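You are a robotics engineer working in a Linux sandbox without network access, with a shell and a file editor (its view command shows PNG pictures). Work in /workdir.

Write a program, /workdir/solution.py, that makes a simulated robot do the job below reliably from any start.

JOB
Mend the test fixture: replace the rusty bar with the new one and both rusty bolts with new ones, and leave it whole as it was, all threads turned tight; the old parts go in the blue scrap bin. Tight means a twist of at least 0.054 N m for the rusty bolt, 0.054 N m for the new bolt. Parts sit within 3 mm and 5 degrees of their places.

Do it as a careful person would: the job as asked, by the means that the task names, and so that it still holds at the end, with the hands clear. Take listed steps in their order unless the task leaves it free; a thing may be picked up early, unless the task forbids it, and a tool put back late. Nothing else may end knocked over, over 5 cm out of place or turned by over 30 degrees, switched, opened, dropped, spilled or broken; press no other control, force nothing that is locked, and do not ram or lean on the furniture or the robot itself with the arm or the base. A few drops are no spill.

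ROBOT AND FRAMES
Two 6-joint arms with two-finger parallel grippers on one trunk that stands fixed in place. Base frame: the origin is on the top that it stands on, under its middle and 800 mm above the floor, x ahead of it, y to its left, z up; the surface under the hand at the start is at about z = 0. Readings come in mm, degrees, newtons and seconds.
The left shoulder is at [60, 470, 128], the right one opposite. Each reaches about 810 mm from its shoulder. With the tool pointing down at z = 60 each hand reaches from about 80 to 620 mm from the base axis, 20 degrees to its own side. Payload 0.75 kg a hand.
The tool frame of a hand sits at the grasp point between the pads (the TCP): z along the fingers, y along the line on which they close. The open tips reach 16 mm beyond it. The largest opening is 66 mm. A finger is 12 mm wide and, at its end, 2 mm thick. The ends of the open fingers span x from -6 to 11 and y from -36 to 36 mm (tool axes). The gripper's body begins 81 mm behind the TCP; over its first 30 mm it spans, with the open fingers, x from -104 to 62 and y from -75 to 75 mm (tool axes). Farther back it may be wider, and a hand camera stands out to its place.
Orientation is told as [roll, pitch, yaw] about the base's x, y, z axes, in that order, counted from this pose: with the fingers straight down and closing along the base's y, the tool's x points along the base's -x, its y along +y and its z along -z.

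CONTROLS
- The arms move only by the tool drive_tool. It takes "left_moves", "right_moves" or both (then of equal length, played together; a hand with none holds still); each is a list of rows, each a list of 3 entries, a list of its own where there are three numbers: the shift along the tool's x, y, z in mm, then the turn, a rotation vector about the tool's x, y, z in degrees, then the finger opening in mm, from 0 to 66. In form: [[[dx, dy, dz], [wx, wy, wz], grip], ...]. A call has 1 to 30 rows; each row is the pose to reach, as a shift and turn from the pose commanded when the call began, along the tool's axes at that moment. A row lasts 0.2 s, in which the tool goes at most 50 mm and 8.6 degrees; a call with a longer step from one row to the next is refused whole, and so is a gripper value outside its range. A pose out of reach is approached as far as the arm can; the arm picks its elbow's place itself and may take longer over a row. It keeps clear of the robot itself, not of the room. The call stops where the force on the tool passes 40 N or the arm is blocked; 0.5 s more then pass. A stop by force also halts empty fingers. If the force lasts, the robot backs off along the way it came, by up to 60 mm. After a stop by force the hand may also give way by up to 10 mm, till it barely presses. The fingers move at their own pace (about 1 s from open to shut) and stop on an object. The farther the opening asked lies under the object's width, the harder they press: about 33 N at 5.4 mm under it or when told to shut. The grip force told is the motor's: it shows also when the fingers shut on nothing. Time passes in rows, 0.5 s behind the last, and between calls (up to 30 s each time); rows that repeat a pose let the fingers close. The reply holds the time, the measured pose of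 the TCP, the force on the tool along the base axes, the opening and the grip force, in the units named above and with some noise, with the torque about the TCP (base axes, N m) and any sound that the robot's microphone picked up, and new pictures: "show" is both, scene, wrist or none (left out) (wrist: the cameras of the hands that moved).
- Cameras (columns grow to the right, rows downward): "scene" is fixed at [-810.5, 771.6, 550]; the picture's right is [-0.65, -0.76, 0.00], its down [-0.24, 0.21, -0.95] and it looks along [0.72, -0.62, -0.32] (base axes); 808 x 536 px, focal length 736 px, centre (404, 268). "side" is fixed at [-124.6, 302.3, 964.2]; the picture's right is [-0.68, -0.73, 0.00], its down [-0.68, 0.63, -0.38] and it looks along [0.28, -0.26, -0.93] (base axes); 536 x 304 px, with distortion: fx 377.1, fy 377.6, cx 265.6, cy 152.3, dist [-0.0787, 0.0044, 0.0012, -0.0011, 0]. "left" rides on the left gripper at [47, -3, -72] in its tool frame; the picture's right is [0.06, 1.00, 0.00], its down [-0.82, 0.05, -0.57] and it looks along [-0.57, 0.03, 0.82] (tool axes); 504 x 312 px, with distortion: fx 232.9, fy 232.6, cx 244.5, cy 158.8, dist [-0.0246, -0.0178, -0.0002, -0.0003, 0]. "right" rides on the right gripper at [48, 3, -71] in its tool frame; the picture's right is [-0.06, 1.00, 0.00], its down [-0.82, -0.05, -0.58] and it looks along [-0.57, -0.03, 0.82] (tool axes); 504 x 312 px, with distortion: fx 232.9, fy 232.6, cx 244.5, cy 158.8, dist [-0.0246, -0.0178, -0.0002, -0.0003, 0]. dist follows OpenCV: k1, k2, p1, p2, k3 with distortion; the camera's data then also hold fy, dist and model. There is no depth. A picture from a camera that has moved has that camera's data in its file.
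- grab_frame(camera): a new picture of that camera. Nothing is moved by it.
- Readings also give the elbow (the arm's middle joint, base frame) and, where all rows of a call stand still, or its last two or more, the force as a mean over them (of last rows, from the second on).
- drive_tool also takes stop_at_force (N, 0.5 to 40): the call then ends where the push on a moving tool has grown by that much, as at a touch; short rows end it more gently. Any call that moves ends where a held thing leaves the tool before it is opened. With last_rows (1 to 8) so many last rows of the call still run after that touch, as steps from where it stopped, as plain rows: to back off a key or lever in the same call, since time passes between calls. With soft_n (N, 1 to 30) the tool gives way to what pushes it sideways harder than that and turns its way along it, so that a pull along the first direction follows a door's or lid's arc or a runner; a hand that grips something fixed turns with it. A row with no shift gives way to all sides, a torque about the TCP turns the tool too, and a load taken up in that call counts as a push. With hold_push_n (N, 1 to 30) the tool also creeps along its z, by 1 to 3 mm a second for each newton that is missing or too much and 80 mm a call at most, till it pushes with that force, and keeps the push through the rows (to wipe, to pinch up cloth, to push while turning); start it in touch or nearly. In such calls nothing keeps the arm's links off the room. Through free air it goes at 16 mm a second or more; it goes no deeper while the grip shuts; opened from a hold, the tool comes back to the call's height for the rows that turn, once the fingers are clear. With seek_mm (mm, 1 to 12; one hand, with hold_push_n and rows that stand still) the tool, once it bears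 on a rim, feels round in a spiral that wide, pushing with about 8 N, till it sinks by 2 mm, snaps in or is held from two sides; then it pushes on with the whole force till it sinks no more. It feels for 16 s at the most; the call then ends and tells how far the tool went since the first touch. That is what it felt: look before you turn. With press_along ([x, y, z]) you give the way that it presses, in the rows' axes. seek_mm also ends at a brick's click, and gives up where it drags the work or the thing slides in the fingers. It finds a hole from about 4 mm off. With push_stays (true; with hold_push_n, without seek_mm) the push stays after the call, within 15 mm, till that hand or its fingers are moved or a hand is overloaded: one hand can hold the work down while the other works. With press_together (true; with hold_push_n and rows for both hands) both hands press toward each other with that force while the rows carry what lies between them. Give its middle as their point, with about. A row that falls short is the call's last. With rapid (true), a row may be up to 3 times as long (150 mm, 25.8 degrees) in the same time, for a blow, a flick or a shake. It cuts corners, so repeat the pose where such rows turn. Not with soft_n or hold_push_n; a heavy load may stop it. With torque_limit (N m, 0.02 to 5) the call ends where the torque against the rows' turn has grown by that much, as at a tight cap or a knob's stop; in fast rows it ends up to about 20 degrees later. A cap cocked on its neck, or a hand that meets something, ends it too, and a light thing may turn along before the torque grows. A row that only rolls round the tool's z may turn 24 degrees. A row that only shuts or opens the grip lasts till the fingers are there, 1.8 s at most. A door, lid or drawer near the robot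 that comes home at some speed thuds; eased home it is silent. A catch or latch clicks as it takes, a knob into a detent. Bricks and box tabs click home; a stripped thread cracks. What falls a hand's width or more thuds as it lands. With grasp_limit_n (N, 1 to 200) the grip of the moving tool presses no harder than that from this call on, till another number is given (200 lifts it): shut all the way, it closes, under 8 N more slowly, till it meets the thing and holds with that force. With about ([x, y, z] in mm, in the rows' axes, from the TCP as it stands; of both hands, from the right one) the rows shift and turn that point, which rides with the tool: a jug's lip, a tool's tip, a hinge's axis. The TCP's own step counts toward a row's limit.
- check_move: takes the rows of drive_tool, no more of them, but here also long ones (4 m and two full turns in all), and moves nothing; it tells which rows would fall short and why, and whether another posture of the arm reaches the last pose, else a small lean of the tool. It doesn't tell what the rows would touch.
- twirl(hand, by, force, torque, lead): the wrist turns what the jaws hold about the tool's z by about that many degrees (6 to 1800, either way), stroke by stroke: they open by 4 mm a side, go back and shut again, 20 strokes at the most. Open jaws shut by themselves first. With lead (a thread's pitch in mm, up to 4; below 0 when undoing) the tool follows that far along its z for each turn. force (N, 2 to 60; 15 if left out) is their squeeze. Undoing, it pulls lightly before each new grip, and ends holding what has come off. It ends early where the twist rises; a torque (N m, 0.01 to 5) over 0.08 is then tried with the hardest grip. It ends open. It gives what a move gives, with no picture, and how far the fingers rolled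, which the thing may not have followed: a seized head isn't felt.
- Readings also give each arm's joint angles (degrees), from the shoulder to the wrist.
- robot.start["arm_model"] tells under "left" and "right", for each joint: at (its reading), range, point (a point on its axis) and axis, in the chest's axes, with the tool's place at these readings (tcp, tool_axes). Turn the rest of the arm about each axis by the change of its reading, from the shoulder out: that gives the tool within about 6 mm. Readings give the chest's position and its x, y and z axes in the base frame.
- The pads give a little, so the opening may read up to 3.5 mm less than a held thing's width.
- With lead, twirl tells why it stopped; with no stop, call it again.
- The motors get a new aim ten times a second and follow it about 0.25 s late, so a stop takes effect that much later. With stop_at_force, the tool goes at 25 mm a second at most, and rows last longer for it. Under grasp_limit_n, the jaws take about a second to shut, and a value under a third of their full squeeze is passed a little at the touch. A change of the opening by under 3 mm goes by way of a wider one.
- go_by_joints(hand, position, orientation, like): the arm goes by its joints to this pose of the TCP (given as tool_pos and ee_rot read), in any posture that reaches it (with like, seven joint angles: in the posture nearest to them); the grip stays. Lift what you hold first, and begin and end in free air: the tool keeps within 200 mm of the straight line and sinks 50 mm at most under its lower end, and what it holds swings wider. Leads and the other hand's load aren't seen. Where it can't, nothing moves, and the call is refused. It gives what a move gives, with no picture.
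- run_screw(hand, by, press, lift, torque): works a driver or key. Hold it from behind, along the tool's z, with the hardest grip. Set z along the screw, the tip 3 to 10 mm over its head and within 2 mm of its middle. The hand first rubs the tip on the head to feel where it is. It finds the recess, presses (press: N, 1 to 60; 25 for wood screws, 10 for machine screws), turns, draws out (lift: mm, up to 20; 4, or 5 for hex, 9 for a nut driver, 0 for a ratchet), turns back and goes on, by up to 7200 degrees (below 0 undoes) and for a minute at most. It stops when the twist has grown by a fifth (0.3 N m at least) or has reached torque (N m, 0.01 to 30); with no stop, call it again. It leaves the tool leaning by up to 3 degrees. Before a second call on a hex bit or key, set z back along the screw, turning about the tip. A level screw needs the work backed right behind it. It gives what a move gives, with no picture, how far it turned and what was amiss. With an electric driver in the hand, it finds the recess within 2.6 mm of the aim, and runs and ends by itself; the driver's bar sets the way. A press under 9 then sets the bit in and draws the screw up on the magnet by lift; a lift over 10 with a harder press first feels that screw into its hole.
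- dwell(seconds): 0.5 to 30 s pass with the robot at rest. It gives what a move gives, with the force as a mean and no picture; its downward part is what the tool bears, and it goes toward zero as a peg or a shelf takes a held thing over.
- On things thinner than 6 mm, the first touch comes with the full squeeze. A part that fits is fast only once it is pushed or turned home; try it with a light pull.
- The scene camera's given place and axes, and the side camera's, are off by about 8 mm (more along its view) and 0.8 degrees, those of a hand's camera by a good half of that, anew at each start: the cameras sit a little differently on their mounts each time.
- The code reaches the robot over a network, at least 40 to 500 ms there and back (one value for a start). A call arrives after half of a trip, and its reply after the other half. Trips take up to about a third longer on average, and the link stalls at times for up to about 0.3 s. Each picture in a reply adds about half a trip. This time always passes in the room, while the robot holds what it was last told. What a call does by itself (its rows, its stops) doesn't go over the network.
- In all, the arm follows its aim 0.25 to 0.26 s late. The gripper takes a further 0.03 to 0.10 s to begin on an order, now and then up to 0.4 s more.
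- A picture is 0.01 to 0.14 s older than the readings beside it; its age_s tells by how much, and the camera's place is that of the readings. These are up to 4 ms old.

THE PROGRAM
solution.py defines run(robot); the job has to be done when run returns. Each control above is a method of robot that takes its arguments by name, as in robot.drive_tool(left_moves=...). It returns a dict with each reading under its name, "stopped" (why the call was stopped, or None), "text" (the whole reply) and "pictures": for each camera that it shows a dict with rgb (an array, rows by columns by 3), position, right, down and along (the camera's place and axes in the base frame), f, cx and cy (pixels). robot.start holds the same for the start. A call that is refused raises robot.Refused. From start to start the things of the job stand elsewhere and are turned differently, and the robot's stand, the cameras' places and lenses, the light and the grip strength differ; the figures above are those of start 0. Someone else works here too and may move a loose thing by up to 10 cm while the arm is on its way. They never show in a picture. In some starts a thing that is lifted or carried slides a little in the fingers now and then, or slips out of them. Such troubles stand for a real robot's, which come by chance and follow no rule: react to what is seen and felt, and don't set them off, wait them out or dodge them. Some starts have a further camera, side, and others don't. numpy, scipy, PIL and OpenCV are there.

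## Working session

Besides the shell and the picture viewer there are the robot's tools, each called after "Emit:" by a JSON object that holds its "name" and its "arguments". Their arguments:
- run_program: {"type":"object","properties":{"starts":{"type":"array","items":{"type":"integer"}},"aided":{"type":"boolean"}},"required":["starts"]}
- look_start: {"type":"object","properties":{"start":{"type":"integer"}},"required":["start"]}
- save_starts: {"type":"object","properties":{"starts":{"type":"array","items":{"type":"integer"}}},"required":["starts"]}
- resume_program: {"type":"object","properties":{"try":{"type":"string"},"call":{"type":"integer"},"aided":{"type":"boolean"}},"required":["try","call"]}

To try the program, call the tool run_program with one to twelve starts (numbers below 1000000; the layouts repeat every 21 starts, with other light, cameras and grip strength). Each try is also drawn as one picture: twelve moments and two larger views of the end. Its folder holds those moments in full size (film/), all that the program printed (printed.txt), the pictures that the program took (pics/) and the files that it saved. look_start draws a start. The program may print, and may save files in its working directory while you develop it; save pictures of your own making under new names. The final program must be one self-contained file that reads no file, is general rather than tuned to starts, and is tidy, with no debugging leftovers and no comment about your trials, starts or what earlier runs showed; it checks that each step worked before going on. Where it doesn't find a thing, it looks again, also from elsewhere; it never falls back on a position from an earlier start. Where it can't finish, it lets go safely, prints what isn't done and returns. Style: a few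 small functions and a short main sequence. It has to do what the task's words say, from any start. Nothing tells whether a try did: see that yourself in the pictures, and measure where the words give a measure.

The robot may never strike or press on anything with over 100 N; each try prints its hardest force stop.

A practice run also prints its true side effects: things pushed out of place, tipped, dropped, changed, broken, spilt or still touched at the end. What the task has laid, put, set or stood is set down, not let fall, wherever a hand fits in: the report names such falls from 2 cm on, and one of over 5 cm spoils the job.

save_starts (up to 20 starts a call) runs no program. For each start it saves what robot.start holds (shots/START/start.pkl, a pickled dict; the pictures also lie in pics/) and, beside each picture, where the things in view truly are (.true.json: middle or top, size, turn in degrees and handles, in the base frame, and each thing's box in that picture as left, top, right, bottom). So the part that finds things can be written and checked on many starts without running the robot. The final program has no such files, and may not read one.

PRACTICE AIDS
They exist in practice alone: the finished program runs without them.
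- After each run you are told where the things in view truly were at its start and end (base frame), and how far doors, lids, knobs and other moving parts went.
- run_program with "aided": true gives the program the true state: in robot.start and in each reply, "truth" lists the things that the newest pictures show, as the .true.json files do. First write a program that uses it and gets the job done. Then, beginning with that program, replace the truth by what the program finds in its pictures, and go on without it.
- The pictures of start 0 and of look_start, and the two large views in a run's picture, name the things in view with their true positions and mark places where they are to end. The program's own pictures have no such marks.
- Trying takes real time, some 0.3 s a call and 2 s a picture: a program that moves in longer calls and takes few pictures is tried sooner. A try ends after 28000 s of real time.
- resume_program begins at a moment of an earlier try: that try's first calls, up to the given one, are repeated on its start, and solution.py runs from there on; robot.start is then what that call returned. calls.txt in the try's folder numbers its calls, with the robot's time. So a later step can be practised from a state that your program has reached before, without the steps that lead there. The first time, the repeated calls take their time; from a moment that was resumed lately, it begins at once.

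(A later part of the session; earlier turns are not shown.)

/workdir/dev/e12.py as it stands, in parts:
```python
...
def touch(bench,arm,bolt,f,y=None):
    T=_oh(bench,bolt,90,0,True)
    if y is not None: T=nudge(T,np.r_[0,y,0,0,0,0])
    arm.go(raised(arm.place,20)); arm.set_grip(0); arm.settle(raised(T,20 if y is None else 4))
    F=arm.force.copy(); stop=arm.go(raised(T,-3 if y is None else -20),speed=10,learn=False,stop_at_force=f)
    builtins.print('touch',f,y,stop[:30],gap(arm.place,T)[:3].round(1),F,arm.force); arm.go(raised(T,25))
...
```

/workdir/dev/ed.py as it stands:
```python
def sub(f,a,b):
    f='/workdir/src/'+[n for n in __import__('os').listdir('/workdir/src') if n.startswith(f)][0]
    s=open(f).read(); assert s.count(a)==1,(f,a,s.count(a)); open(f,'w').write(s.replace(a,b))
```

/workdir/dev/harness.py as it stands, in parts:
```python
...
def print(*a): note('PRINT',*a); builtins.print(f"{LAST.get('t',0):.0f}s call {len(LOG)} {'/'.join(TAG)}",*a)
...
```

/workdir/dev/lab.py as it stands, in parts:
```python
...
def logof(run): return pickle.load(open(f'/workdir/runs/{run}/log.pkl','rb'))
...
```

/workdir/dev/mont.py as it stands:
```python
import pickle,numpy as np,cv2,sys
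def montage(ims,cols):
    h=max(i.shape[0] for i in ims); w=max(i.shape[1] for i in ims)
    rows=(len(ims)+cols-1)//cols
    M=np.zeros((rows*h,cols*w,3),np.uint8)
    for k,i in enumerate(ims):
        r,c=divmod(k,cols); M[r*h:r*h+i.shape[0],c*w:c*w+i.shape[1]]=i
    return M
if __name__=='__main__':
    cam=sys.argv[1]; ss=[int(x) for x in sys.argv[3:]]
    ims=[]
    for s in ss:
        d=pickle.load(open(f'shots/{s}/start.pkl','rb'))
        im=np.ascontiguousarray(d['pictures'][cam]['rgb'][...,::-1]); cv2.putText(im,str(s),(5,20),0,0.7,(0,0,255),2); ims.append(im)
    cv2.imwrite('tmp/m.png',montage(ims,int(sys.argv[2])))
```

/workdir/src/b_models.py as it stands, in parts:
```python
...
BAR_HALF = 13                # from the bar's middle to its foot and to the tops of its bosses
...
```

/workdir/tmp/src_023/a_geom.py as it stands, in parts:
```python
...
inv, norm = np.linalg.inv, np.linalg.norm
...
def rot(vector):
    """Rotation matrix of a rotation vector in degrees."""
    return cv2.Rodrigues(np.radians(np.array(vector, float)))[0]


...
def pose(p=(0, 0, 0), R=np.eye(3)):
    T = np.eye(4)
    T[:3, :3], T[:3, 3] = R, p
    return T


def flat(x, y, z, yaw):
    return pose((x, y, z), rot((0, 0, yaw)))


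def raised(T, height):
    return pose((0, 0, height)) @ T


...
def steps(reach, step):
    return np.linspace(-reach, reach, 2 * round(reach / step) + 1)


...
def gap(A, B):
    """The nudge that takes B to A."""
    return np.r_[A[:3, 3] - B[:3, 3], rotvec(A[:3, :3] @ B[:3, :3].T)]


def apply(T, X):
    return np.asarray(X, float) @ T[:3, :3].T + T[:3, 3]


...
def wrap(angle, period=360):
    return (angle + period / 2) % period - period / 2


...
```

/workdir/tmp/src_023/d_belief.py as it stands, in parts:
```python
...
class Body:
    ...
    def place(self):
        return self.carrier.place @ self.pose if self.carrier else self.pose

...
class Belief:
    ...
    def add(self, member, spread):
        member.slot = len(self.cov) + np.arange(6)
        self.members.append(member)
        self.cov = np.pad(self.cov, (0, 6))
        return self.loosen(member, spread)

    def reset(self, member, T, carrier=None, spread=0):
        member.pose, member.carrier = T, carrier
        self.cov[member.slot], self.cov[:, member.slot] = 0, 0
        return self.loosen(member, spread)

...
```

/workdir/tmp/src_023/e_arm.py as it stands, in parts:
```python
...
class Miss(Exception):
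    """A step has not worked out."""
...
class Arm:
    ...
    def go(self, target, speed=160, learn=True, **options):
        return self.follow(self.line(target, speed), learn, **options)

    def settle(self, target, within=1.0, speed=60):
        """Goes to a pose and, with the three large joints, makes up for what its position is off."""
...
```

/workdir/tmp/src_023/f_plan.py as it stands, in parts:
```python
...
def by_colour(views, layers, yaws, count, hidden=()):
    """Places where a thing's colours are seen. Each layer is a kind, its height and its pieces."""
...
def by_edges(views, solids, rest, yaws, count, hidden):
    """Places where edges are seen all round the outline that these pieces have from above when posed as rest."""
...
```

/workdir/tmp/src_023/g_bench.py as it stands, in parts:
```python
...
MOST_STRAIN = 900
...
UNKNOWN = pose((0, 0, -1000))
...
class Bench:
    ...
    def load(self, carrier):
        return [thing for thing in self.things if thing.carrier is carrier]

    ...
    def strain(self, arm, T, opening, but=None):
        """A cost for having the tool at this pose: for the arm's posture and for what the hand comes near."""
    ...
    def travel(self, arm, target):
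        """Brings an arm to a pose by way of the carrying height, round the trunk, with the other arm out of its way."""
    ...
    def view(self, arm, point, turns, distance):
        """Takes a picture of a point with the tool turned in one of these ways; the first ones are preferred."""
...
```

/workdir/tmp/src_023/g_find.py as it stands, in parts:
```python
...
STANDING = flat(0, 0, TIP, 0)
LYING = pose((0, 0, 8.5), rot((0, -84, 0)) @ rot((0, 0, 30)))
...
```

```bash
cd /workdir/dev && cat > tr.py <<'E'
"""tr.py RUN name i0 i1 : truth of things and tool along calls"""
from lab import *
st,L=logof(sys.argv[1]); names=sys.argv[2].split(',')
for i in range(int(sys.argv[3]),int(sys.argv[4])):
    n,tag,k,o=L[i]
    if n!='drive_tool': continue
    s='left' if 'left_moves' in k else 'right'
    print(i+1,round(o['t']),tag[-14:],s[0],len(k[s+'_moves']),o[s+'_tool_pos'],o[s+'_opening'],[round(x) for x in o[s+'_contact_force']],*[(t['centre'],t.get('yaw'),t.get('tilt')) for nm in names for t in o.get('truth',[]) if t['name'].endswith(nm) and 'centre' in t],(o['stopped'] or '')[:50])
E
python tr.py 025_start52 "rusty bar" 159 167; python tr.py 025_start76 "rusty bar,new bar" 188 196; python -c "
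from lab import *
print(logof('025_start52')[1][163][3]['text'][:900])"; sed -n '/^ 37[0-9]/,/^ 502/p' ../runs/025_start52/out.txt | cut -c1-180 | head -30
```

```text
161 368 scrap/pick r 1 [115.3, -54.9, 98.0] 42.0 [0, -3, -2] ([120.0, -70.0, 63.0], -90.0, 0) 
162 370 scrap/pick r 6 [114.8, -54.0, 71.3] 42.0 [-1, -2, -1] ([120.0, -70.0, 63.0], -90.0, 0) 
163 371 crap/pick/take r 1 [114.8, -53.9, 71.3] 25.7 [0, -3, 1] ([120.0, -70.0, 63.0], -90.0, 0) 
164 374 crap/pick/take r 7 [114.0, -51.4, 108.0] 0.1 [1, 3, 1] ([120.0, -70.0, 65.0], -92.0, 3) stopped in row 7 (right hand): the held thing left
165 375 withdraw l 1 [157.1, 318.7, 232.1] 65.9 [0, -1, 0] ([120.0, -70.0, 65.0], -92.0, 3) 
166 376 withdraw r 1 [114.2, -52.4, 108.3] 29.9 [0, -3, -2] ([120.0, -70.0, 65.0], -92.0, 3) 
167 378 withdraw r 6 [113.6, -51.7, 164.4] 29.9 [0, 5, 0] ([120.0, -70.0, 65.0], -92.0, 3) 
189 382 fit_bar/pick l 1 [62.4, 224.1, 59.2] 41.9 [-1, -4, -1] ([132.0, -137.0, 16.0], 174.0, 0) ([65.0, 230.0, 21.0], -107.0, 0) 
190 384 fit_bar/pick l 6 [61.9, 227.7, 32.6] 41.9 [0, 3, -1] ([132.0, -137.0, 16.0], 174.0, 0) ([65.0, 230.0, 21.0], -107.0, 0) 
191 385 fit_bar/pick l 4 [61.9, 226.0, 32.8] 41.9 [0, 0, 0] ([132.0, -137.0, 16.0], 174.0, 0) ([65.0, 230.0, 21.0], -107.0, 0) 
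192 386 _bar/pick/take l 1 [61.9, 225.9, 32.9] 25.6 [0, 2, -1] ([132.0, -137.0, 16.0], 174.0, 0) ([66.0, 230.0, 21.0], -107.0, 0) 
193 388 _bar/pick/take l 7 [60.6, 227.1, 68.1] 0.1 [1, 0, -1] ([132.0, -137.0, 16.0], 174.0, 0) ([65.0, 232.0, 21.0], -107.0, 0) stopped in row 7 (left hand): the held thing left 
194 389 withdraw l 1 [60.7, 227.2, 68.1] 30.0 [1, -1, -1] ([132.0, -137.0, 16.0], 174.0, 0) ([65.0, 232.0, 21.0], -107.0, 0) 
195 392 withdraw l 10 [59.6, 227.3, 163.8] 30.0 [-1, 0, -1] ([132.0, -137.0, 16.0], 174.0, 0) ([65.0, 232.0, 21.0], -107.0, 0) 
196 393 withdraw r 1 [167.4, -319.2, 230.5] 38.7 [1, -1, -1] ([132.0, -137.0, 16.0], 174.0, 0) ([65.0, 232.0, 21.0], -107.0, 0) 
t: 373.6
left_tool_pos: [157.1, 318.7, 232.1]
left_ee_rot: [0.5, 1.7, 1.9]
left_contact_force: [0.1, 1.3, 0.5]
left_torque: [0.01, 0.01, 0.0]
left_opening: 65.9
left_grasp_force: 0.1
left_joint angles: [56.0, -33.3, 0.0, 119.4, 1.2, 95.3, 58.0]
left_elbow: [-2.6, 563.3, 411.4]
right_tool_pos: [114.0, -51.4, 108.0]
right_ee_rot: [-3.6, -1.9, 92.1]
right_contact_force: [1.0, 2.7, 1.0]
right_torque: [-0.17, -0.03, 0.01]
right_opening: 0.1
right_grasp_force: 18.6
right_joint angles: [84.2, 13.9, 0.0, 95.0, -3.5, 68.8, -6.7]
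right_elbow: [70.6, -339.0, 405.8]
right joints allow a turn about the tool's z of: [180.0, -160.0]
chest position: [-0.1, 0.1, 128.0]
chest axes: [[1.0, 0.0, 0.0], [0.0, 1.0, 0.0], [0.0, 0.0, 1.0]]
stopped in row 7 (right hand): the held thing left the tool; the commanded pose is now the measured one
 373.6  164   ! ['take'] ['stopped in row 7 (right hand): the held thing left the tool; the commanded pose is now the measured one']
 373.6  164     go [-1.3  2.2  1.6  0.5  0.   0.3] F [1.  2.7 1. ] Tz 0.01 op 0.1
 373.6  164 PRINT Trouble: stopped in row 7 (right hand): the held thing left the tool; the commanded pose is now the measured one.
 373.6  164 > withdraw
 377.9  167     go [-1.1  0.1  9.   1.4 -0.2  0.1] F [0.4 4.8 0.3] Tz 0.02 op 29.9
 377.9  167 > survey
 382.1  168     go [-0.6 -0.7  4.6  1.1 -0.3 -0.2] F [-0.2 -1.5 -2.3] Tz 0.03 op 29.9
 395.6  178     fixture 0.36 0.56* 0.54 0.41 0.53* 0.57 0.50 0.48 0.48 at [119.7 -69.3  -0. ] -2 0.0 T([120.0, -70.0, 27.0], -90.0, 0) [ 1.5 -1.3  0.3 -2.7 -1.1 -2. ]
 417.1  189     fixture 0.58* 0.09 0.50 0.10 0.48 0.58 0.54* 0.52* 0.48 at [123.  -69.7  -0. ] -1 0.0 T([120.0, -70.0, 27.0], -90.0, 0) [-2.5 -1.6  0.7  3.   2.2 -0.2]
 417.1  189     located rusty bar at [ 81.5 189.5  21. ] -35 9.0 T([120.0, -70.0, 65.0], -92.0, 3)
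 417.1  189 > scrap rusty bar
 417.1  189 > pick rusty bar
 417.1  189     plan left -125 9 RELAY [194. 242.  13.]
 439.8  193     poor48 rusty bar 0.45/137/2.4
 439.8  193 PRINT Trouble: the rusty bar is not where it was seen.
 439.8  193 > withdraw
 443.4  195     go [ 0.8 -0.8 -1.5  0.5 -0.   0.2] F [ 1.4 -1.4 -1.9] Tz 0.01 op 65.9
 444.4  196 > survey
 456.5  206     fixture 0.67 0.66 0.67* 0.35 0.67 0.64* 0.57* 0.57* 0.51* at [120.7 -68.8  -0. ] -1 0.0 T([120.0, -70.0, 27.0], -90.0, 0) [ 1.2 -0.5  0.4 -2.  -1.6 -1.9]
 478.4  217     fixture 0.70* 0.27 0.66 0.08 0.71* 0.68 0.65* 0.66* 0.61* at [118.9 -70.1  -0. ] -1 0.0 T([120.0, -70.0, 27.0], -90.0, 0) [-2.4 -1.5  0.8  3.6  2.2 -0.2]
 478.4  217     located rusty bar at [ 80.  186.5  21. ] -35 5.8 T([120.0, -70.0, 65.0], -92.0, 3)
 478.4  217 > scrap rusty bar
 478.4  217 > pick rusty bar
 478.4  217     plan left -125 6 RELAY [194. 239.  13.]
 500.1  219     go [ 3.6  1.9 -1.6  0.1 -0.7 -0.1] F [-0.2  0.3 -0.4] Tz 0.02 op 65.9
 501.9  221     poor67 rusty bar 0.40/107/2.4
 501.9  221 PRINT Trouble: the rusty bar is not where it was seen.
 501.9  221 > withdraw
 505.5  223     go [-3.4 -1.2 -1.2  0.2  0.  -0.3] F [ 0.6 -1.2 -1.6] Tz 0.02 op 65.9
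 506.4  224 > survey
```

```bash
cd /workdir/dev && sed -n '/fit_bar/,$p' ../runs/025_start60/out.txt | cut -c1-200 | grep -v "fixture 0" | head -60; grep -n located ../runs/025_start60/out.txt | head -5 | cut -c1-150
```

```text
 452.4  193 > fit_bar new bar
 452.4  193 > pick new bar
 452.4  193     plan left -98 0 
 467.6  198     fit32 new bar 0.86/138/2.1 d [ 0.4 -2.3  4.6] at [ 83.4 201.3  18.1] -8 3.5 T([82.0, 197.0, 21.0], -98.0, 0)
 467.6  198     plan left -98 4 
 470.3  200     fit33 new bar 0.91/123/1.9 d [ 0.1  0.4 -3.1] at [ 83.7 202.6  20.4] -8 1.9 T([82.0, 197.0, 21.0], -98.0, 0)
 474.3  202     go [ 0.8 -1.8  8.3 -0.7 -0.1  0.7] F [-1.8  9.5 25. ] Tz 0.15 op 41.3
 478.9  205   ! ['pick'] ['stopped in row 3 (left hand): the force on the tool passed its limit at 40 N (the readings are from after the stop); the commanded pose is now the mea']
 478.9  205     settle 4 [ 0.8 -3.5  8.5 -0.4 -0.3  1.1]
 478.9  205 PRINT Trouble: stopped in row 3 (left hand): the force on the tool passed its limit at 40 N (the readings are from after the stop); the commanded pose is now the measured one.
 478.9  205 > withdraw
 483.3  207     go [ 1.5 -1.3  4.1 -0.9 -0.2  0.2] F [-0.3  5.2 -3.1] Tz 0.04 op 47.7
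 484.6  208 > fit_bar new bar
 484.6  208 > pick new bar
 484.6  208     plan left 82 2 
 493.2  210     go [ 0.5 -3.   3.1 -0.7  0.1  0.3] F [-0.1  0.8 -1. ] Tz 0.02 op 65.8
 495.1  211     go [ 0.5 -5.8  1.2 -0.9 -0.1 -0.1] F [-0.1 -6.1  1.7] Tz -0.04 op 65.8
 495.1  212     fit34 new bar 0.84/137/1.5 d [-0.5 -3.4 -0.2] at [ 83.8 201.5  19.5] -8 0.6 T([82.0, 195.0, 21.0], -98.0, 0)
 495.1  212     plan left -98 25 
 505.9  215     go [ 1.3 -0.8  5.1 -0.5 -0.2 -0.1] F [ 1.2 -3.7  0.4] Tz -0.03 op 49.8
 508.2  217     fit35 new bar 0.85/108/0.8 d [ 0.3  0.4 -1.4] at [ 83.9 202.9  20.1] -8 0.5 T([82.0, 195.0, 21.0], -98.0, 0)
 512.1  219     go [ 2.2 -8.4  9.6 -2.1 -0.7 -0.4] F [-0.1  7.1 18.5] Tz 0.17 op 41.7
 517.2  222     settle 4 [ 2.2 -8.4  9.5 -2.2 -0.9 -1. ]
 517.2  222 > take left new bar 35
 518.7  223 PRINT Trouble: the fingers have not closed on the new bar.
 518.7  223 > withdraw
 523.3  225     go [-0.9 -0.  -2.5  0.5  0.1 -0.2] F [-0.8  1.5 -0.3] Tz 0.07 op 30.1
 524.6  226 > survey
 527.3  227     go [-1.9 -1.  -3.5  0.6  0.8 -0.1] F [ 0.  -2.1  0.2] Tz -0.04 op 66.1
 532.5  231     go [-0.4 -1.  -4.4  0.9  0.3 -0.1] F [ 2.  -4.   1.4] Tz 0.01 op 66.1
 535.1  233     go [ 0.9 -1.9 -4.3  0.8  0.5  0. ] F [ 1.9 -3.7  0.3] Tz 0.01 op 66.1
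 537.7  235     go [ 1.2 -1.  -7.1  1.   0.1  0. ] F [ 0.8 -1.6  0. ] Tz -0.01 op 66.1
 546.8  237     go [-0.8  2.6 -3.7  0.3  0.4 -0. ] F [-1.8  1.7 -1.9] Tz -0.02 op 66.1
 561.4  247 > fit_bar new bar
 561.4  247 > pick new bar
 561.4  247     plan left 82 0 
 576.6  251     poor54 new bar 0.32/141/5.0
 576.6  251 PRINT Trouble: the new bar is not where it was seen.
 576.6  251 > withdraw
 580.7  253     go [ 0.1 -0.4 -0.6  0.1 -0.1  0.2] F [ 0.1 -2.9  0.6] Tz 0.03 op 66.1
 581.8  254 > survey
 591.5  257     go [-1.5  3.1 -2.5 -0.2 -0.1  0.1] F [-0.6  1.7 -2.5] Tz 0.01 op 66.1
 599.3  263     go [ 0.4 -1.2 -4.4  0.3  0.1 -0.1] F [ 0.2  1.9 -2.5] Tz 0.02 op 66.1
 622.5  275     located new bar at [ 63.5 198.5  21. ] -7 0.0 T([60.0, 194.0, 21.0], -98.0, 0)
 622.5  275 > fit_bar new bar
 622.5  275 > pick new bar
 622.5  275     plan left 82 20 
 641.5  279     fit73 new bar 0.80/140/1.1 d [-0.1 -1.1  2.9] at [ 63.5 197.2  19.4] -8 0.6 T([60.0, 194.0, 21.0], -98.0, 0)
 641.5  279     plan left 82 20 
 644.1  281     fit74 new bar 0.67/138/0.8 d [ 0.6  0.8 -0.9] at [ 63.1 197.8  20.3] -8 0.1 T([60.0, 194.0, 21.0], -98.0, 0)
 648.0  283   ! ['pick'] ['stopped in row 6 (left hand): the force on the tool passed its limit at 41 N (the readings are from after the stop); the commanded pose is now the mea']
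 648.0  283     go [ 0.8 -8.  10.9 -2.3 -0.   0. ] F [0.  5.9 7.6] Tz 0.13 op 41.9
 648.0  283     settle 1 [ 0.8 -8.  10.9 -2.3 -0.   0. ]
 648.0  283 PRINT Trouble: stopped in row 6 (left hand): the force on the tool passed its limit at 41 N (the readings are from after the stop); the commanded pose is now the measured one.
 648.0  283 > withdraw
 652.3  285     go [ 1.7 -3.5  5.6 -1.4 -0.2 -0. ] F [-1.  -4.1  1.8] Tz 0.04 op 47.8
 653.4  286 > survey
 661.3  288     go [ 0.3 -2.8  3.4 -1.1 -0.6 -0.3] F [ 0.  -0.4  1.7] Tz 0.01 op 66.2
 663.9  290     go [ 2.8 -1.6  3.2 -0.6 -0.3  0.1] F [ 1.5 -1.8  1.5] Tz 0.01 op 66.2
 694.1  308 > fit_bar new bar
4:  43.8   22     located scrap bin at [ 116.  -188.5    0. ] -123 0.0 T([114.0, -191.0, 38.0], -125.0, 0)
5:  43.8   22     located new bar at [ 83. 203.  21.] -7 0.0 T([82.0, 197.0, 21.0], -98.0, 0)
6:  43.8   22     located new bolt at [185.  182.   37.5] 7 0.0 T([182.0, 177.0, 20.0], 95.0, 0)
7:  43.8   22     located new bolt at [ 92.  333.5  37.5] 0 0.0 T([89.0, 328.0, 20.0], -152.0, 0)
156: 622.5  275     located new bar at [ 63.5 198.5  21. ] -7 0.0 T([60.0, 194.0, 21.0], -98.0, 0)
```

```bash
cd /workdir/dev && python fv.py 025_start60 2 1 32,33,35,74; python - <<'E'
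from lab import *
st,L=logof('025_start60')
for t in L[197][3]['truth']:
    if 'board' in t['name'] or 'new bar' in t['name']: print(t)
LS=pickle.load(open('/workdir/tmp/layouts.pkl','rb'))
for s,T in enumerate(LS):
    b=T['spares board'][0]; B=flat(*b['centre'][:2],0,b['yaw'])
    print(s,b['centre'][:2],b['yaw'],*[(n[-3:],apply(inv(B),t['centre']).round().tolist(),round(wrap(t['yaw']-b['yaw'],180)),t['tilt']) for n in('new bar','new bolt') for t in T[n] if (abs(apply(inv(B),t['centre'])[:2])<(115,105)).all()])
E
```

```text
{'name': 'new bar', 'centre': [82.0, 197.0, 21.0], 'size': [84.0, 26.0, 26.0], 'yaw': -98.0, 'tilt': 0, 'foot_top_z': [8.0, 34.0]}
{'name': 'spares board', 'centre': [85.0, 217.0, 12.0], 'size': [130.0, 110.0, 24.0], 'yaw': -98.0, 'tilt': 0, 'foot_top_z': [0.0, 24.0]}
0 [37.0, 173.0] -88.0
1 [73.0, 242.0] -67.0 ('bar', [-1.0, -32.0, 21.0], 0, 0)
2 [130.0, 112.0] -101.0 ('bar', [-39.0, -55.0, 21.0], -77, 0)
3 [100.0, 130.0] -90.0 ('bar', [-28.0, -77.0, 18.0], 33, 8) ('olt', [90.0, 58.0, 20.0], -63, 0) ('olt', [-11.0, -4.0, 28.0], 88, 0)
4 [100.0, 130.0] -90.0 ('bar', [-77.0, 52.0, 18.0], 61, 28) ('olt', [75.0, 28.0, 20.0], 56, 0)
5 [113.0, 229.0] -86.0 ('olt', [50.0, 103.0, 20.0], -76, 0)
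6 [72.0, 233.0] -102.0 ('bar', [-24.0, -85.0, 18.0], 75, 6)
7 [100.0, 230.0] -90.0 ('bar', [-75.0, 68.0, 17.0], -1, 22) ('olt', [-7.0, -78.0, 20.0], -18, 0) ('olt', [-64.0, -68.0, 20.0], -80, 0)
8 [110.0, 122.0] -90.0 ('olt', [32.0, -85.0, 20.0], -60, 0) ('olt', [98.0, 101.0, 20.0], -57, 0)
9 [51.0, 221.0] -74.0 ('olt', [104.0, 94.0, 20.0], 67, 0)
10 [116.0, 121.0] -101.0 ('bar', [-52.0, -50.0, 21.0], -23, 0)
11 [131.0, 155.0] -73.0 ('bar', [-61.0, -34.0, 21.0], 75, 0) ('olt', [84.0, -81.0, 20.0], 40, 0)
12 [130.0, 62.0] -84.0 ('olt', [7.0, 90.0, 20.0], -42, 0)
13 [96.0, 221.0] -107.0 ('bar', [0.0, -32.0, 21.0], 0, 0) ('olt', [-97.0, 12.0, 7.0], -39, 84)
14 [26.0, 153.0] -69.0 ('olt', [53.0, 7.0, 28.0], -25, 0)
15 [92.0, 140.0] -102.0 ('olt', [12.0, -19.0, 28.0], -43, 0)
16 [105.0, 118.0] -97.0
17 [100.0, 130.0] -90.0 ('olt', [-104.0, -14.0, 20.0], -50, 0) ('olt', [83.0, 48.0, 20.0], -45, 0)
18 [85.0, 217.0] -98.0 ('bar', [20.0, -0.0, 21.0], 0, 0) ('olt', [26.0, 102.0, 20.0], 13, 0) ('olt', [-110.0, -11.0, 20.0], -54, 0)
19 [100.0, 130.0] -90.0 ('olt', [90.0, 5.0, 20.0], 3, 0) ('olt', [64.0, 68.0, 20.0], -82, 0)Traceback (most recent call last):
  File "<stdin>", line 7, in <module>
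IndexError: list index out of range
```

View /workdir/tmp/m.png

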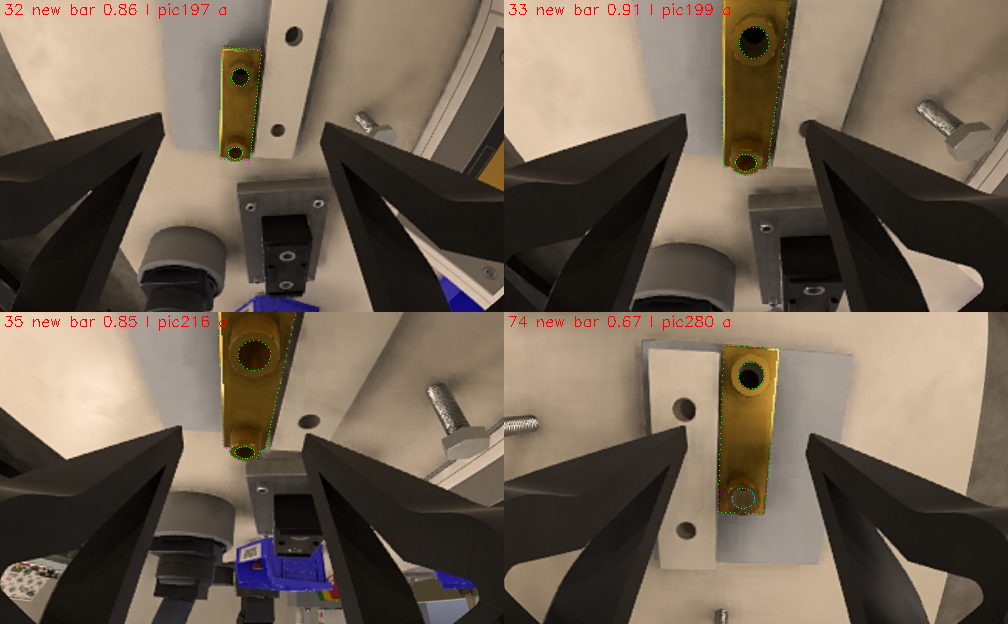

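```bash
cd /workdir/dev && grep -n -E "located|plan|Trouble" ../runs/025_start57/out.txt | cut -c1-150 | head -24; grep -E "settle|> pick|> take" ../runs/02[345]_*/out.txt | grep -B1 "> take" | grep settle | awk '{print $5}' | sort | uniq -c; cat lab.py | head -60
```

```text
4:  37.5   22     located scrap bin at [ 129.5 -296.5    0. ] -118 0.0 T([125.0, -296.0, 38.0], -119.0, 0)
5:  37.5   22     located new bar at [138.5 261.5  13. ] 85 0.0 T([137.0, 258.0, 13.0], 175.0, 0)
6:  37.5   22     located new bolt at [221.   75.5  37.5] 15 0.0 T([218.0, 72.0, 20.0], -23.0, 0)
7:  37.5   22     located new bolt at [ 72.5 135.5  45.5] 15 0.0 T([71.0, 132.0, 28.0], -145.0, 0)
92: 334.6  157     plan right 91 0 
108: 368.9  178     plan left -5 12 
110: 381.1  183     plan left -5 13 
134: 433.0  212     plan right 75 25 
136: 438.3  215     plan right 70 25 
155: 472.8  239     plan right 75 25 
156: 472.8  239 PRINT Trouble: there is no room for a look.
161: 477.3  242     plan right 75 25 
162: 477.3  242 PRINT Trouble: there is no room for a look.
170: 519.3  267     plan right 75 25 
171: 519.3  267 PRINT Trouble: there is no room for a look.
178: 565.0  291     plan right 75 25 
179: 565.0  291 PRINT Trouble: there is no room for a look.
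186: 610.5  315     plan right 75 25 
187: 610.5  315 PRINT Trouble: there is no room for a look.
194: 655.6  339     plan right 75 25 
195: 655.6  339 PRINT Trouble: there is no room for a look.
202: 702.8  363     plan right 75 25 
203: 702.8  363 PRINT Trouble: there is no room for a look.
     86 1
     30 2
     14 3
     15 4
import sys,pickle,json,glob,time,os
sys.path.insert(0,'/workdir/dev')
from mont import montage
for _f in sorted(glob.glob('/workdir/src/*.py')): exec(compile(open(_f).read(),_f,'exec'))
np.set_printoptions(suppress=True,linewidth=170,precision=2)
_g,_N,_V=pickle.load(open('/workdir/tmp/finger.pkl','rb'))
def tool(x,y,z,yaw,pitch=0): return pose((x,y,z),rot((0,0,yaw))@rot((0,pitch,0))@DOWN_POSE)
def shot(n): return pickle.load(open(f'/workdir/shots/{n}/start.pkl','rb'))
class Fake:
    def __init__(s,start): s.start=start; s.pic=None
    def grab_frame(s,camera): return {'pictures':{camera:s.pic}}
def arms(n):
    B=Belief(); rb=Fake(shot(n)); A={h:Arm(rb,h,B) for h in('left','right')}
    for h in A: A[h].mount=nudge(_N[h],_V[(n,h)])
    return B,A
def views(run,A):
    st,L=pickle.load(open(f'/workdir/runs/{run}/log.pkl','rb')); last=st; out=[]
    for name,tag,k,o in L:
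        if 'right_tool_pos' in o: last=o
        for h in A:
            if h in (o.get('pictures') or {}):
                A[h].read(last); A[h].robot.pic=o['pictures'][h]; v=A[h].look(); v.tag=tag; v.side=h; v.truth=o.get('truth'); v.q=A[h].q; v.opening=A[h].opening; out.append(v)
    return out
def tpose(v): return v.owner.fk(v.q+v.owner.offsets)[0]
def draw(view,o=None,Z=2,box=None,text=''):
    x0,y0,x1,y1=box or (0,0,view.rgb.shape[1],view.rgb.shape[0])
    im=cv2.resize(np.ascontiguousarray(view.rgb[y0:y1,x0:x1,::-1]).astype(np.uint8),None,fx=Z,fy=Z,interpolation=cv2.INTER_CUBIC)
    for oo in ([] if o is None else o if isinstance(o,list) else [o]):
      for u,w,sh,seen in zip(oo.u,oo.weight,((oo.edge-oo.u)*oo.normal).sum(1),oo.seen):
        if seen: cv2.circle(im,tuple(int(a) for a in np.clip((u-[x0,y0]+.5)*Z,-1e4,1e4)),1 if Z>2 else 0,(0,255,0) if w>.25 and abs(sh)<.9 else (255,0,255) if w>.25 else (255,200,0),-1)
    cv2.putText(im,text,(3,14),0,.5,(0,0,255),1)
    return im
def outline(thing,v,among=()): return Outline(thing.solids,v,inv(thing.pose)@v.camera,among=among).snap(2)
def coarse(thing,v,R=9,among=()):
    cam=lambda x,C=v.camera:inv(nudge(thing.pose,x))@C
    o=Outline(thing.solids,v,cam(np.zeros(6)),among=among)
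    xs=[np.r_[a,b,0,0,0,c] for a in np.arange(-R,R+.1,1.5) for b in np.arange(-R,R+.1,1.5) for c in ((-3,0,3) if R>9 else (0,))]
    return xs[o.match(np.stack([v.pixels(o.X,cam(x)) for x in xs],1)).argmax()]
def show(ims,cols): cv2.imwrite('/workdir/tmp/m.png',montage(ims,cols))
def truth(s,name):
    out={}
    for f in glob.glob(f'/workdir/shots/{s%21}/pics/*.true.json')+glob.glob(f'/workdir/shots/{s%21+21}/pics/*.true.json'):
        for t in json.load(open(f))['things']:
            if t['name']==name and 'centre' in t: out[tuple(np.round(np.array(t['centre'])/8))]=t
    L=[]
    for t in out.values():
        if all(norm(np.subtract(t['centre'],u['centre']))>8 for u in L): L.append(t)
    return L
def plot(series,title='',size=(760,230),ylim=None):
    W,H=size; im=np.full((H,W,3),255,np.uint8); X=np.concatenate([np.asarray(s[0],float) for s in series]); Y=np.concatenate([np.asarray(s[1],float) for s in series])
    x0,x1=X.min(),X.max()+1e-9; y0,y1=ylim or (Y.min(),Y.max()+1e-9)
    px=lambda x:int(40+(x-x0)/(x1-x0)*(W-50)); py=lambda y:int(H-18-(np.clip(y,y0,y1)-y0)/(y1-y0)*(H-28))
    def ticks(a,b):
        s=10**np.floor(np.log10((b-a)/4)); s*=[1,2,5,10][np.searchsorted([1.5,3.5,7.5],(b-a)/4/s)]; return np.arange(np.ceil(a/s)*s,b,s)
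    for y in ticks(y0,y1): cv2.line(im,(40,py(y)),(W,py(y)),(215,)*3); cv2.putText(im,f'{y:.3g}' if abs(y)>1e-9 else '0',(0,py(y)+4),0,.35,(0,0,0))
    for x in ticks(x0,x1): cv2.line(im,(px(x),0),(px(x),H-18),(215,)*3); cv2.putText(im,f'{x:.3g}' if abs(x)>1e-9 else '0',(px(x)-8,H-4),0,.35,(0,0,0))
    for x,y,c,r in series:
        for a,b in zip(x,y): cv2.circle(im,(px(a),py(b)),r,c,-1)
    cv2.putText(im,title,(45,12),0,.45,(0,0,0)); return im
RUNS=lambda pat='01[45]':sorted((os.path.basename(d) for d in glob.glob(f'/workdir/runs/{pat}_start*')),key=lambda r:int(r.split('start')[1]))
```

```bash
cd /workdir/dev && grep -h -B1 " settle " ../runs/02[345]_*/out.txt | grep " go " | cut -c1-100 | head -30; echo; grep -h " settle " ../runs/02[345]_*/out.txt | python -c "
import sys,re,numpy as np
E=np.array([[float(x) for x in re.search(r'\[(.*)\]',l)[1].split()] for l in sys.stdin]); print(len(E),np.percentile(abs(E[:,:3]),[50,90,99,100],axis=0))"
```

```text
 724.7  355     go [ 0.3  0.1  4.6  0.8 -0.3  0. ] F [-1.1 -0.9 -0.2] Tz 0.0 op 30.1
  86.0   32     go [-1.  -0.5 -5.9 -0.7  0.2 -0.1] F [ 0.1  6.  -0.8] Tz 0.03 op 29.9
 845.1  431     go [ 0.3  1.6  4.1  0.5 -0.1 -0. ] F [-0.4  0.6 -0.8] Tz 0.0 op 30.5
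 216.0   98     go [-0.4 -0.1 -4.7 -0.1  0.1 -0.2] F [-0.5  5.7 -2. ] Tz -0.03 op 30.4
 776.8  393     go [ 1.1  0.9  3.9  0.5 -0.1  0.3] F [-0.3  5.5  0.7] Tz 0.0 op 30.7
 892.6  451     go [ 0.5  1.7  4.4  0.6 -0.2 -0. ] F [-0.5  2.1  0. ] Tz 0.0 op 30.4
 549.0  271     go [ 1.1  2.7  7.7  1.1 -0.1  0.1] F [ 0.4  0.  -0.6] Tz 0.01 op 29.5
 644.5  315     go [-0.3  2.9  3.5  0.6 -0.2  0.2] F [ 0.3  1.  -0.5] Tz 0.01 op 29.5
 783.1  391     go [-2.4  2.1  2.6  0.4 -0.2  0.4] F [ 0.1  0.9 -1. ] Tz -0.01 op 29.9
 416.6  196     go [ 1.9 -0.1 -3.6  0.2 -0.1  0.3] F [ 0.4 -4.3 -1.7] Tz -0.05 op 25.7
 311.8  136     go [-0.  -1.7 -3.9 -0.4  0.  -0.1] F [-0.6 -5.4 -3.9] Tz 0.0 op 30.5
 575.6  274     go [-1.2 -0.4  4.  -0.   0.2  0.3] F [-0.7  0.3  3.4] Tz 0.11 op 32.9
 642.7  306     go [ 1.7 -0.7  8.6 -0.4 -0.2 -0.9] F [1.6 0.2 4.3] Tz -0.1 op 32.6
 668.3  298     go [-0.6  1.2 10.2  1.2 -0.2  0.2] F [-0.7 -4.9 -1.5] Tz 0.06 op 30.4
 629.9  274     go [ 0.2  0.   4.8  0.6 -0.2  0.4] F [ 0.2 -2.6 -0.5] Tz 0.0 op 30.3
 552.9  274     go [ 0.   0.8  6.2  0.9 -0.2  0.5] F [-0.4 -1.3 -1.9] Tz -0.02 op 30.4
  96.0   32     go [ 0.4 -0.3 -6.7 -0.6  0.1 -0.2] F [ 0.5 10.2 -0.9] Tz 0.01 op 30.3
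 512.1  219     go [ 2.2 -8.4  9.6 -2.1 -0.7 -0.4] F [-0.1  7.1 18.5] Tz 0.17 op 41.7
 648.0  283     go [ 0.8 -8.  10.9 -2.3 -0.   0. ] F [0.  5.9 7.6] Tz 0.13 op 41.9
 727.2  319     go [-0.2  0.5  8.3 -0.7 -0.1  1.2] F [-0.1 12.3 24.1] Tz 0.14 op 41.3
 806.5  357     go [ 1.5 -0.   9.9 -1.4  0.3  0.5] F [0.1 2.6 5.3] Tz 0.05 op 41.7
 875.3  391     go [-0.1 -5.   9.7 -1.4 -0.1  0.3] F [ 0.1  9.1 21.5] Tz 0.12 op 41.5
 748.0  364     go [ 1.3  1.4  3.8  0.4 -0.2 -0. ] F [-0.2  1.1 -0.1] Tz -0.02 op 29.6
  94.5   34     go [-0.7  0.8 -4.2 -0.2 -0.1 -0.1] F [ 0.1  3.4 -1. ] Tz -0.06 op 30.7
 690.5  329     go [ 0.2  1.5  8.4  1.  -0.1  0.1] F [1.1 5.4 0.6] Tz 0.0 op 29.4
 770.7  394     go [ 1.   1.4  3.7  0.5 -0.2 -0.1] F [1.  0.5 0.1] Tz -0.01 op 30.2
 800.9  415     go [-0.2  0.4  5.5  0.6 -0.1  0.4] F [ 0.3 -3.7 -1.7] Tz 0.01 op 30.4

745 [[ 0.3    0.4    0.5  ]
 [ 0.8    1.     1.1  ]
 [ 1.456  1.956  4.156]
 [ 2.3    8.4   10.9  ]]
```

```bash
cd /workdir && cp -r src tmp/src_025 && cd dev && python - <<'E'
from ed import sub
# --- arm
sub('e_arm','''    def settle(self, target, within=1.0, speed=60):
        """Goes to a pose and, with the three large joints, makes up for what its position is off."""
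        stop = self.go(target, speed)
        for _ in range(3):
            miss = gap(target, self.place)[:3]
''','''    def settle(self, target, within=1.0, speed=60, most=np.inf):
        """Goes to a pose and, with the three large joints, makes up for what its position is off, if that is at most so much."""
        stop = self.go(target, speed)
        for _ in range(3):
            miss = gap(target, self.place)[:3]
            stop = stop or "something is in the way" * int(norm(miss) > most)
''')
sub('e_arm','''    def set_grip(self''','''    def touch(self, above):
        """Goes to a pose and from there down, step by step, till the fingers rest on something. Gives how far that was."""
        check(self.settle(above, 1.5))
        for _ in range(6):
            sunk = gap(above, self.place)[2]
            check(self.go(raised(above, -sunk - 4), speed=15, learn=False))
            if gap(above, self.place)[2] < sunk + 1.2:
                break
        return gap(above, self.place)[2]

    def set_grip(self''')
sub('g_bench','''

def check(stop):
    if stop:
        raise Miss(stop)
''','')
sub('e_arm','''class Lag:''','''def check(stop):
    if stop:
        raise Miss(stop)


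class Lag:''')
# --- bodies
sub('d_belief','''        self.name, self.solids, self.pose, self.carrier = name, solids, T, carrier
''','''        self.name, self.solids, self.pose, self.carrier = name, solids, T, carrier
        self.hemmed = False    # whether the fingers have found no room beside it
        self.stopover = None   # while it is held: where it must be set down to be taken anew
        self.landing = None    # while it is held: the pose and the carrier that it gets if it drops straight down
''')
sub('g_bench','''        self.fixture = self.add("test fixture"''','''        self.finger = 17                     # how far the right fingertips reach beyond the tool's point, as last felt
        self.fixture = self.add("test fixture"''')
sub('g_bench','''        """Gives a step up, and with it what is known of a loose thing's place."""
        if thing.carrier is None:
            self.blanks.append(thing.place)
            self.belief.reset(thing, UNKNOWN)
        raise Miss(why)''','''        """Gives a step up, and with it what is known of a thing's place."""
        self.blanks.append(thing.place)
        self.belief.reset(thing, UNKNOWN)
        raise Miss(why)''')
sub('g_bench','''    def view(self, arm, point, turns, distance):
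        """Takes a picture of a point with the tool turned in one of these ways; the first ones are preferred."""''',
'''    def view(self, arm, point, turns, distance, *last_resort):
        """Takes a picture of a point with the tool turned in one of these ways; the first ones are preferred."""''')
sub('g_bench','''        costs = [self.strain(arm, T, arm.grip) + 25 * k for k, T in enumerate(options)]
        if min(costs) > MOST_STRAIN:
            raise Miss("there is no room for a look")
        self.travel(arm, options[np.argmin(costs)])
''','''        costs = [self.strain(arm, T, arm.grip) + 25 * k for k, T in enumerate(options)]
        if min(costs) > MOST_STRAIN and not last_resort:
            raise Miss("there is no room for a look")
        self.travel(arm, last_resort[0] if last_resort and min(costs) > 250 else options[np.argmin(costs)])
''')
# --- finding
sub('g_find','''        return [T @ pose((0, 0, BAR_HALF + lift), rot((0, roll, 0)))
                for T in by_colour(views, [(kind, 18, thing.solids[:1])], steps(90, 10), 2, hidden)
                for lift, roll in ((0, 0), (4, 0), (8, 0), (5, -22), (5, 22))]
    return (by_edges(views, thing.solids, STANDING, (0, 30), 8, hidden)
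            + by_edges(views, thing.solids, raised(STANDING, 8), (0, 30), 5, hidden)
            + by_edges(views, thing.solids, LYING, np.arange(0, 360, 15), 7, hidden))''',
'''        return [T @ pose((0, 0, floor + BAR_HALF + lift), rot((0, roll, 0))) for floor, masks in ((0, hidden), (50, ()))
                for T in by_colour(views, [(kind, floor + 18, thing.solids[:1])], steps(90, 10), 2, masks)
                for lift, roll in ((0, 0), (4, 0), (8, 0), (5, -22), (5, 22))]
    return [T for rest, yaws in ((STANDING, (0, 30)), (LYING, np.arange(0, 360, 15))) for floor, count in ((0, 8), (8, 5))
            for T in by_edges(views, thing.solids, raised(rest, floor), yaws, count, hidden)]''')
E
cat ed.py
```

```text
def sub(f,a,b):
    f='/workdir/src/'+[n for n in __import__('os').listdir('/workdir/src') if n.startswith(f)][0]
    s=open(f).read(); assert s.count(a)==1,(f,a,s.count(a)); open(f,'w').write(s.replace(a,b))
```

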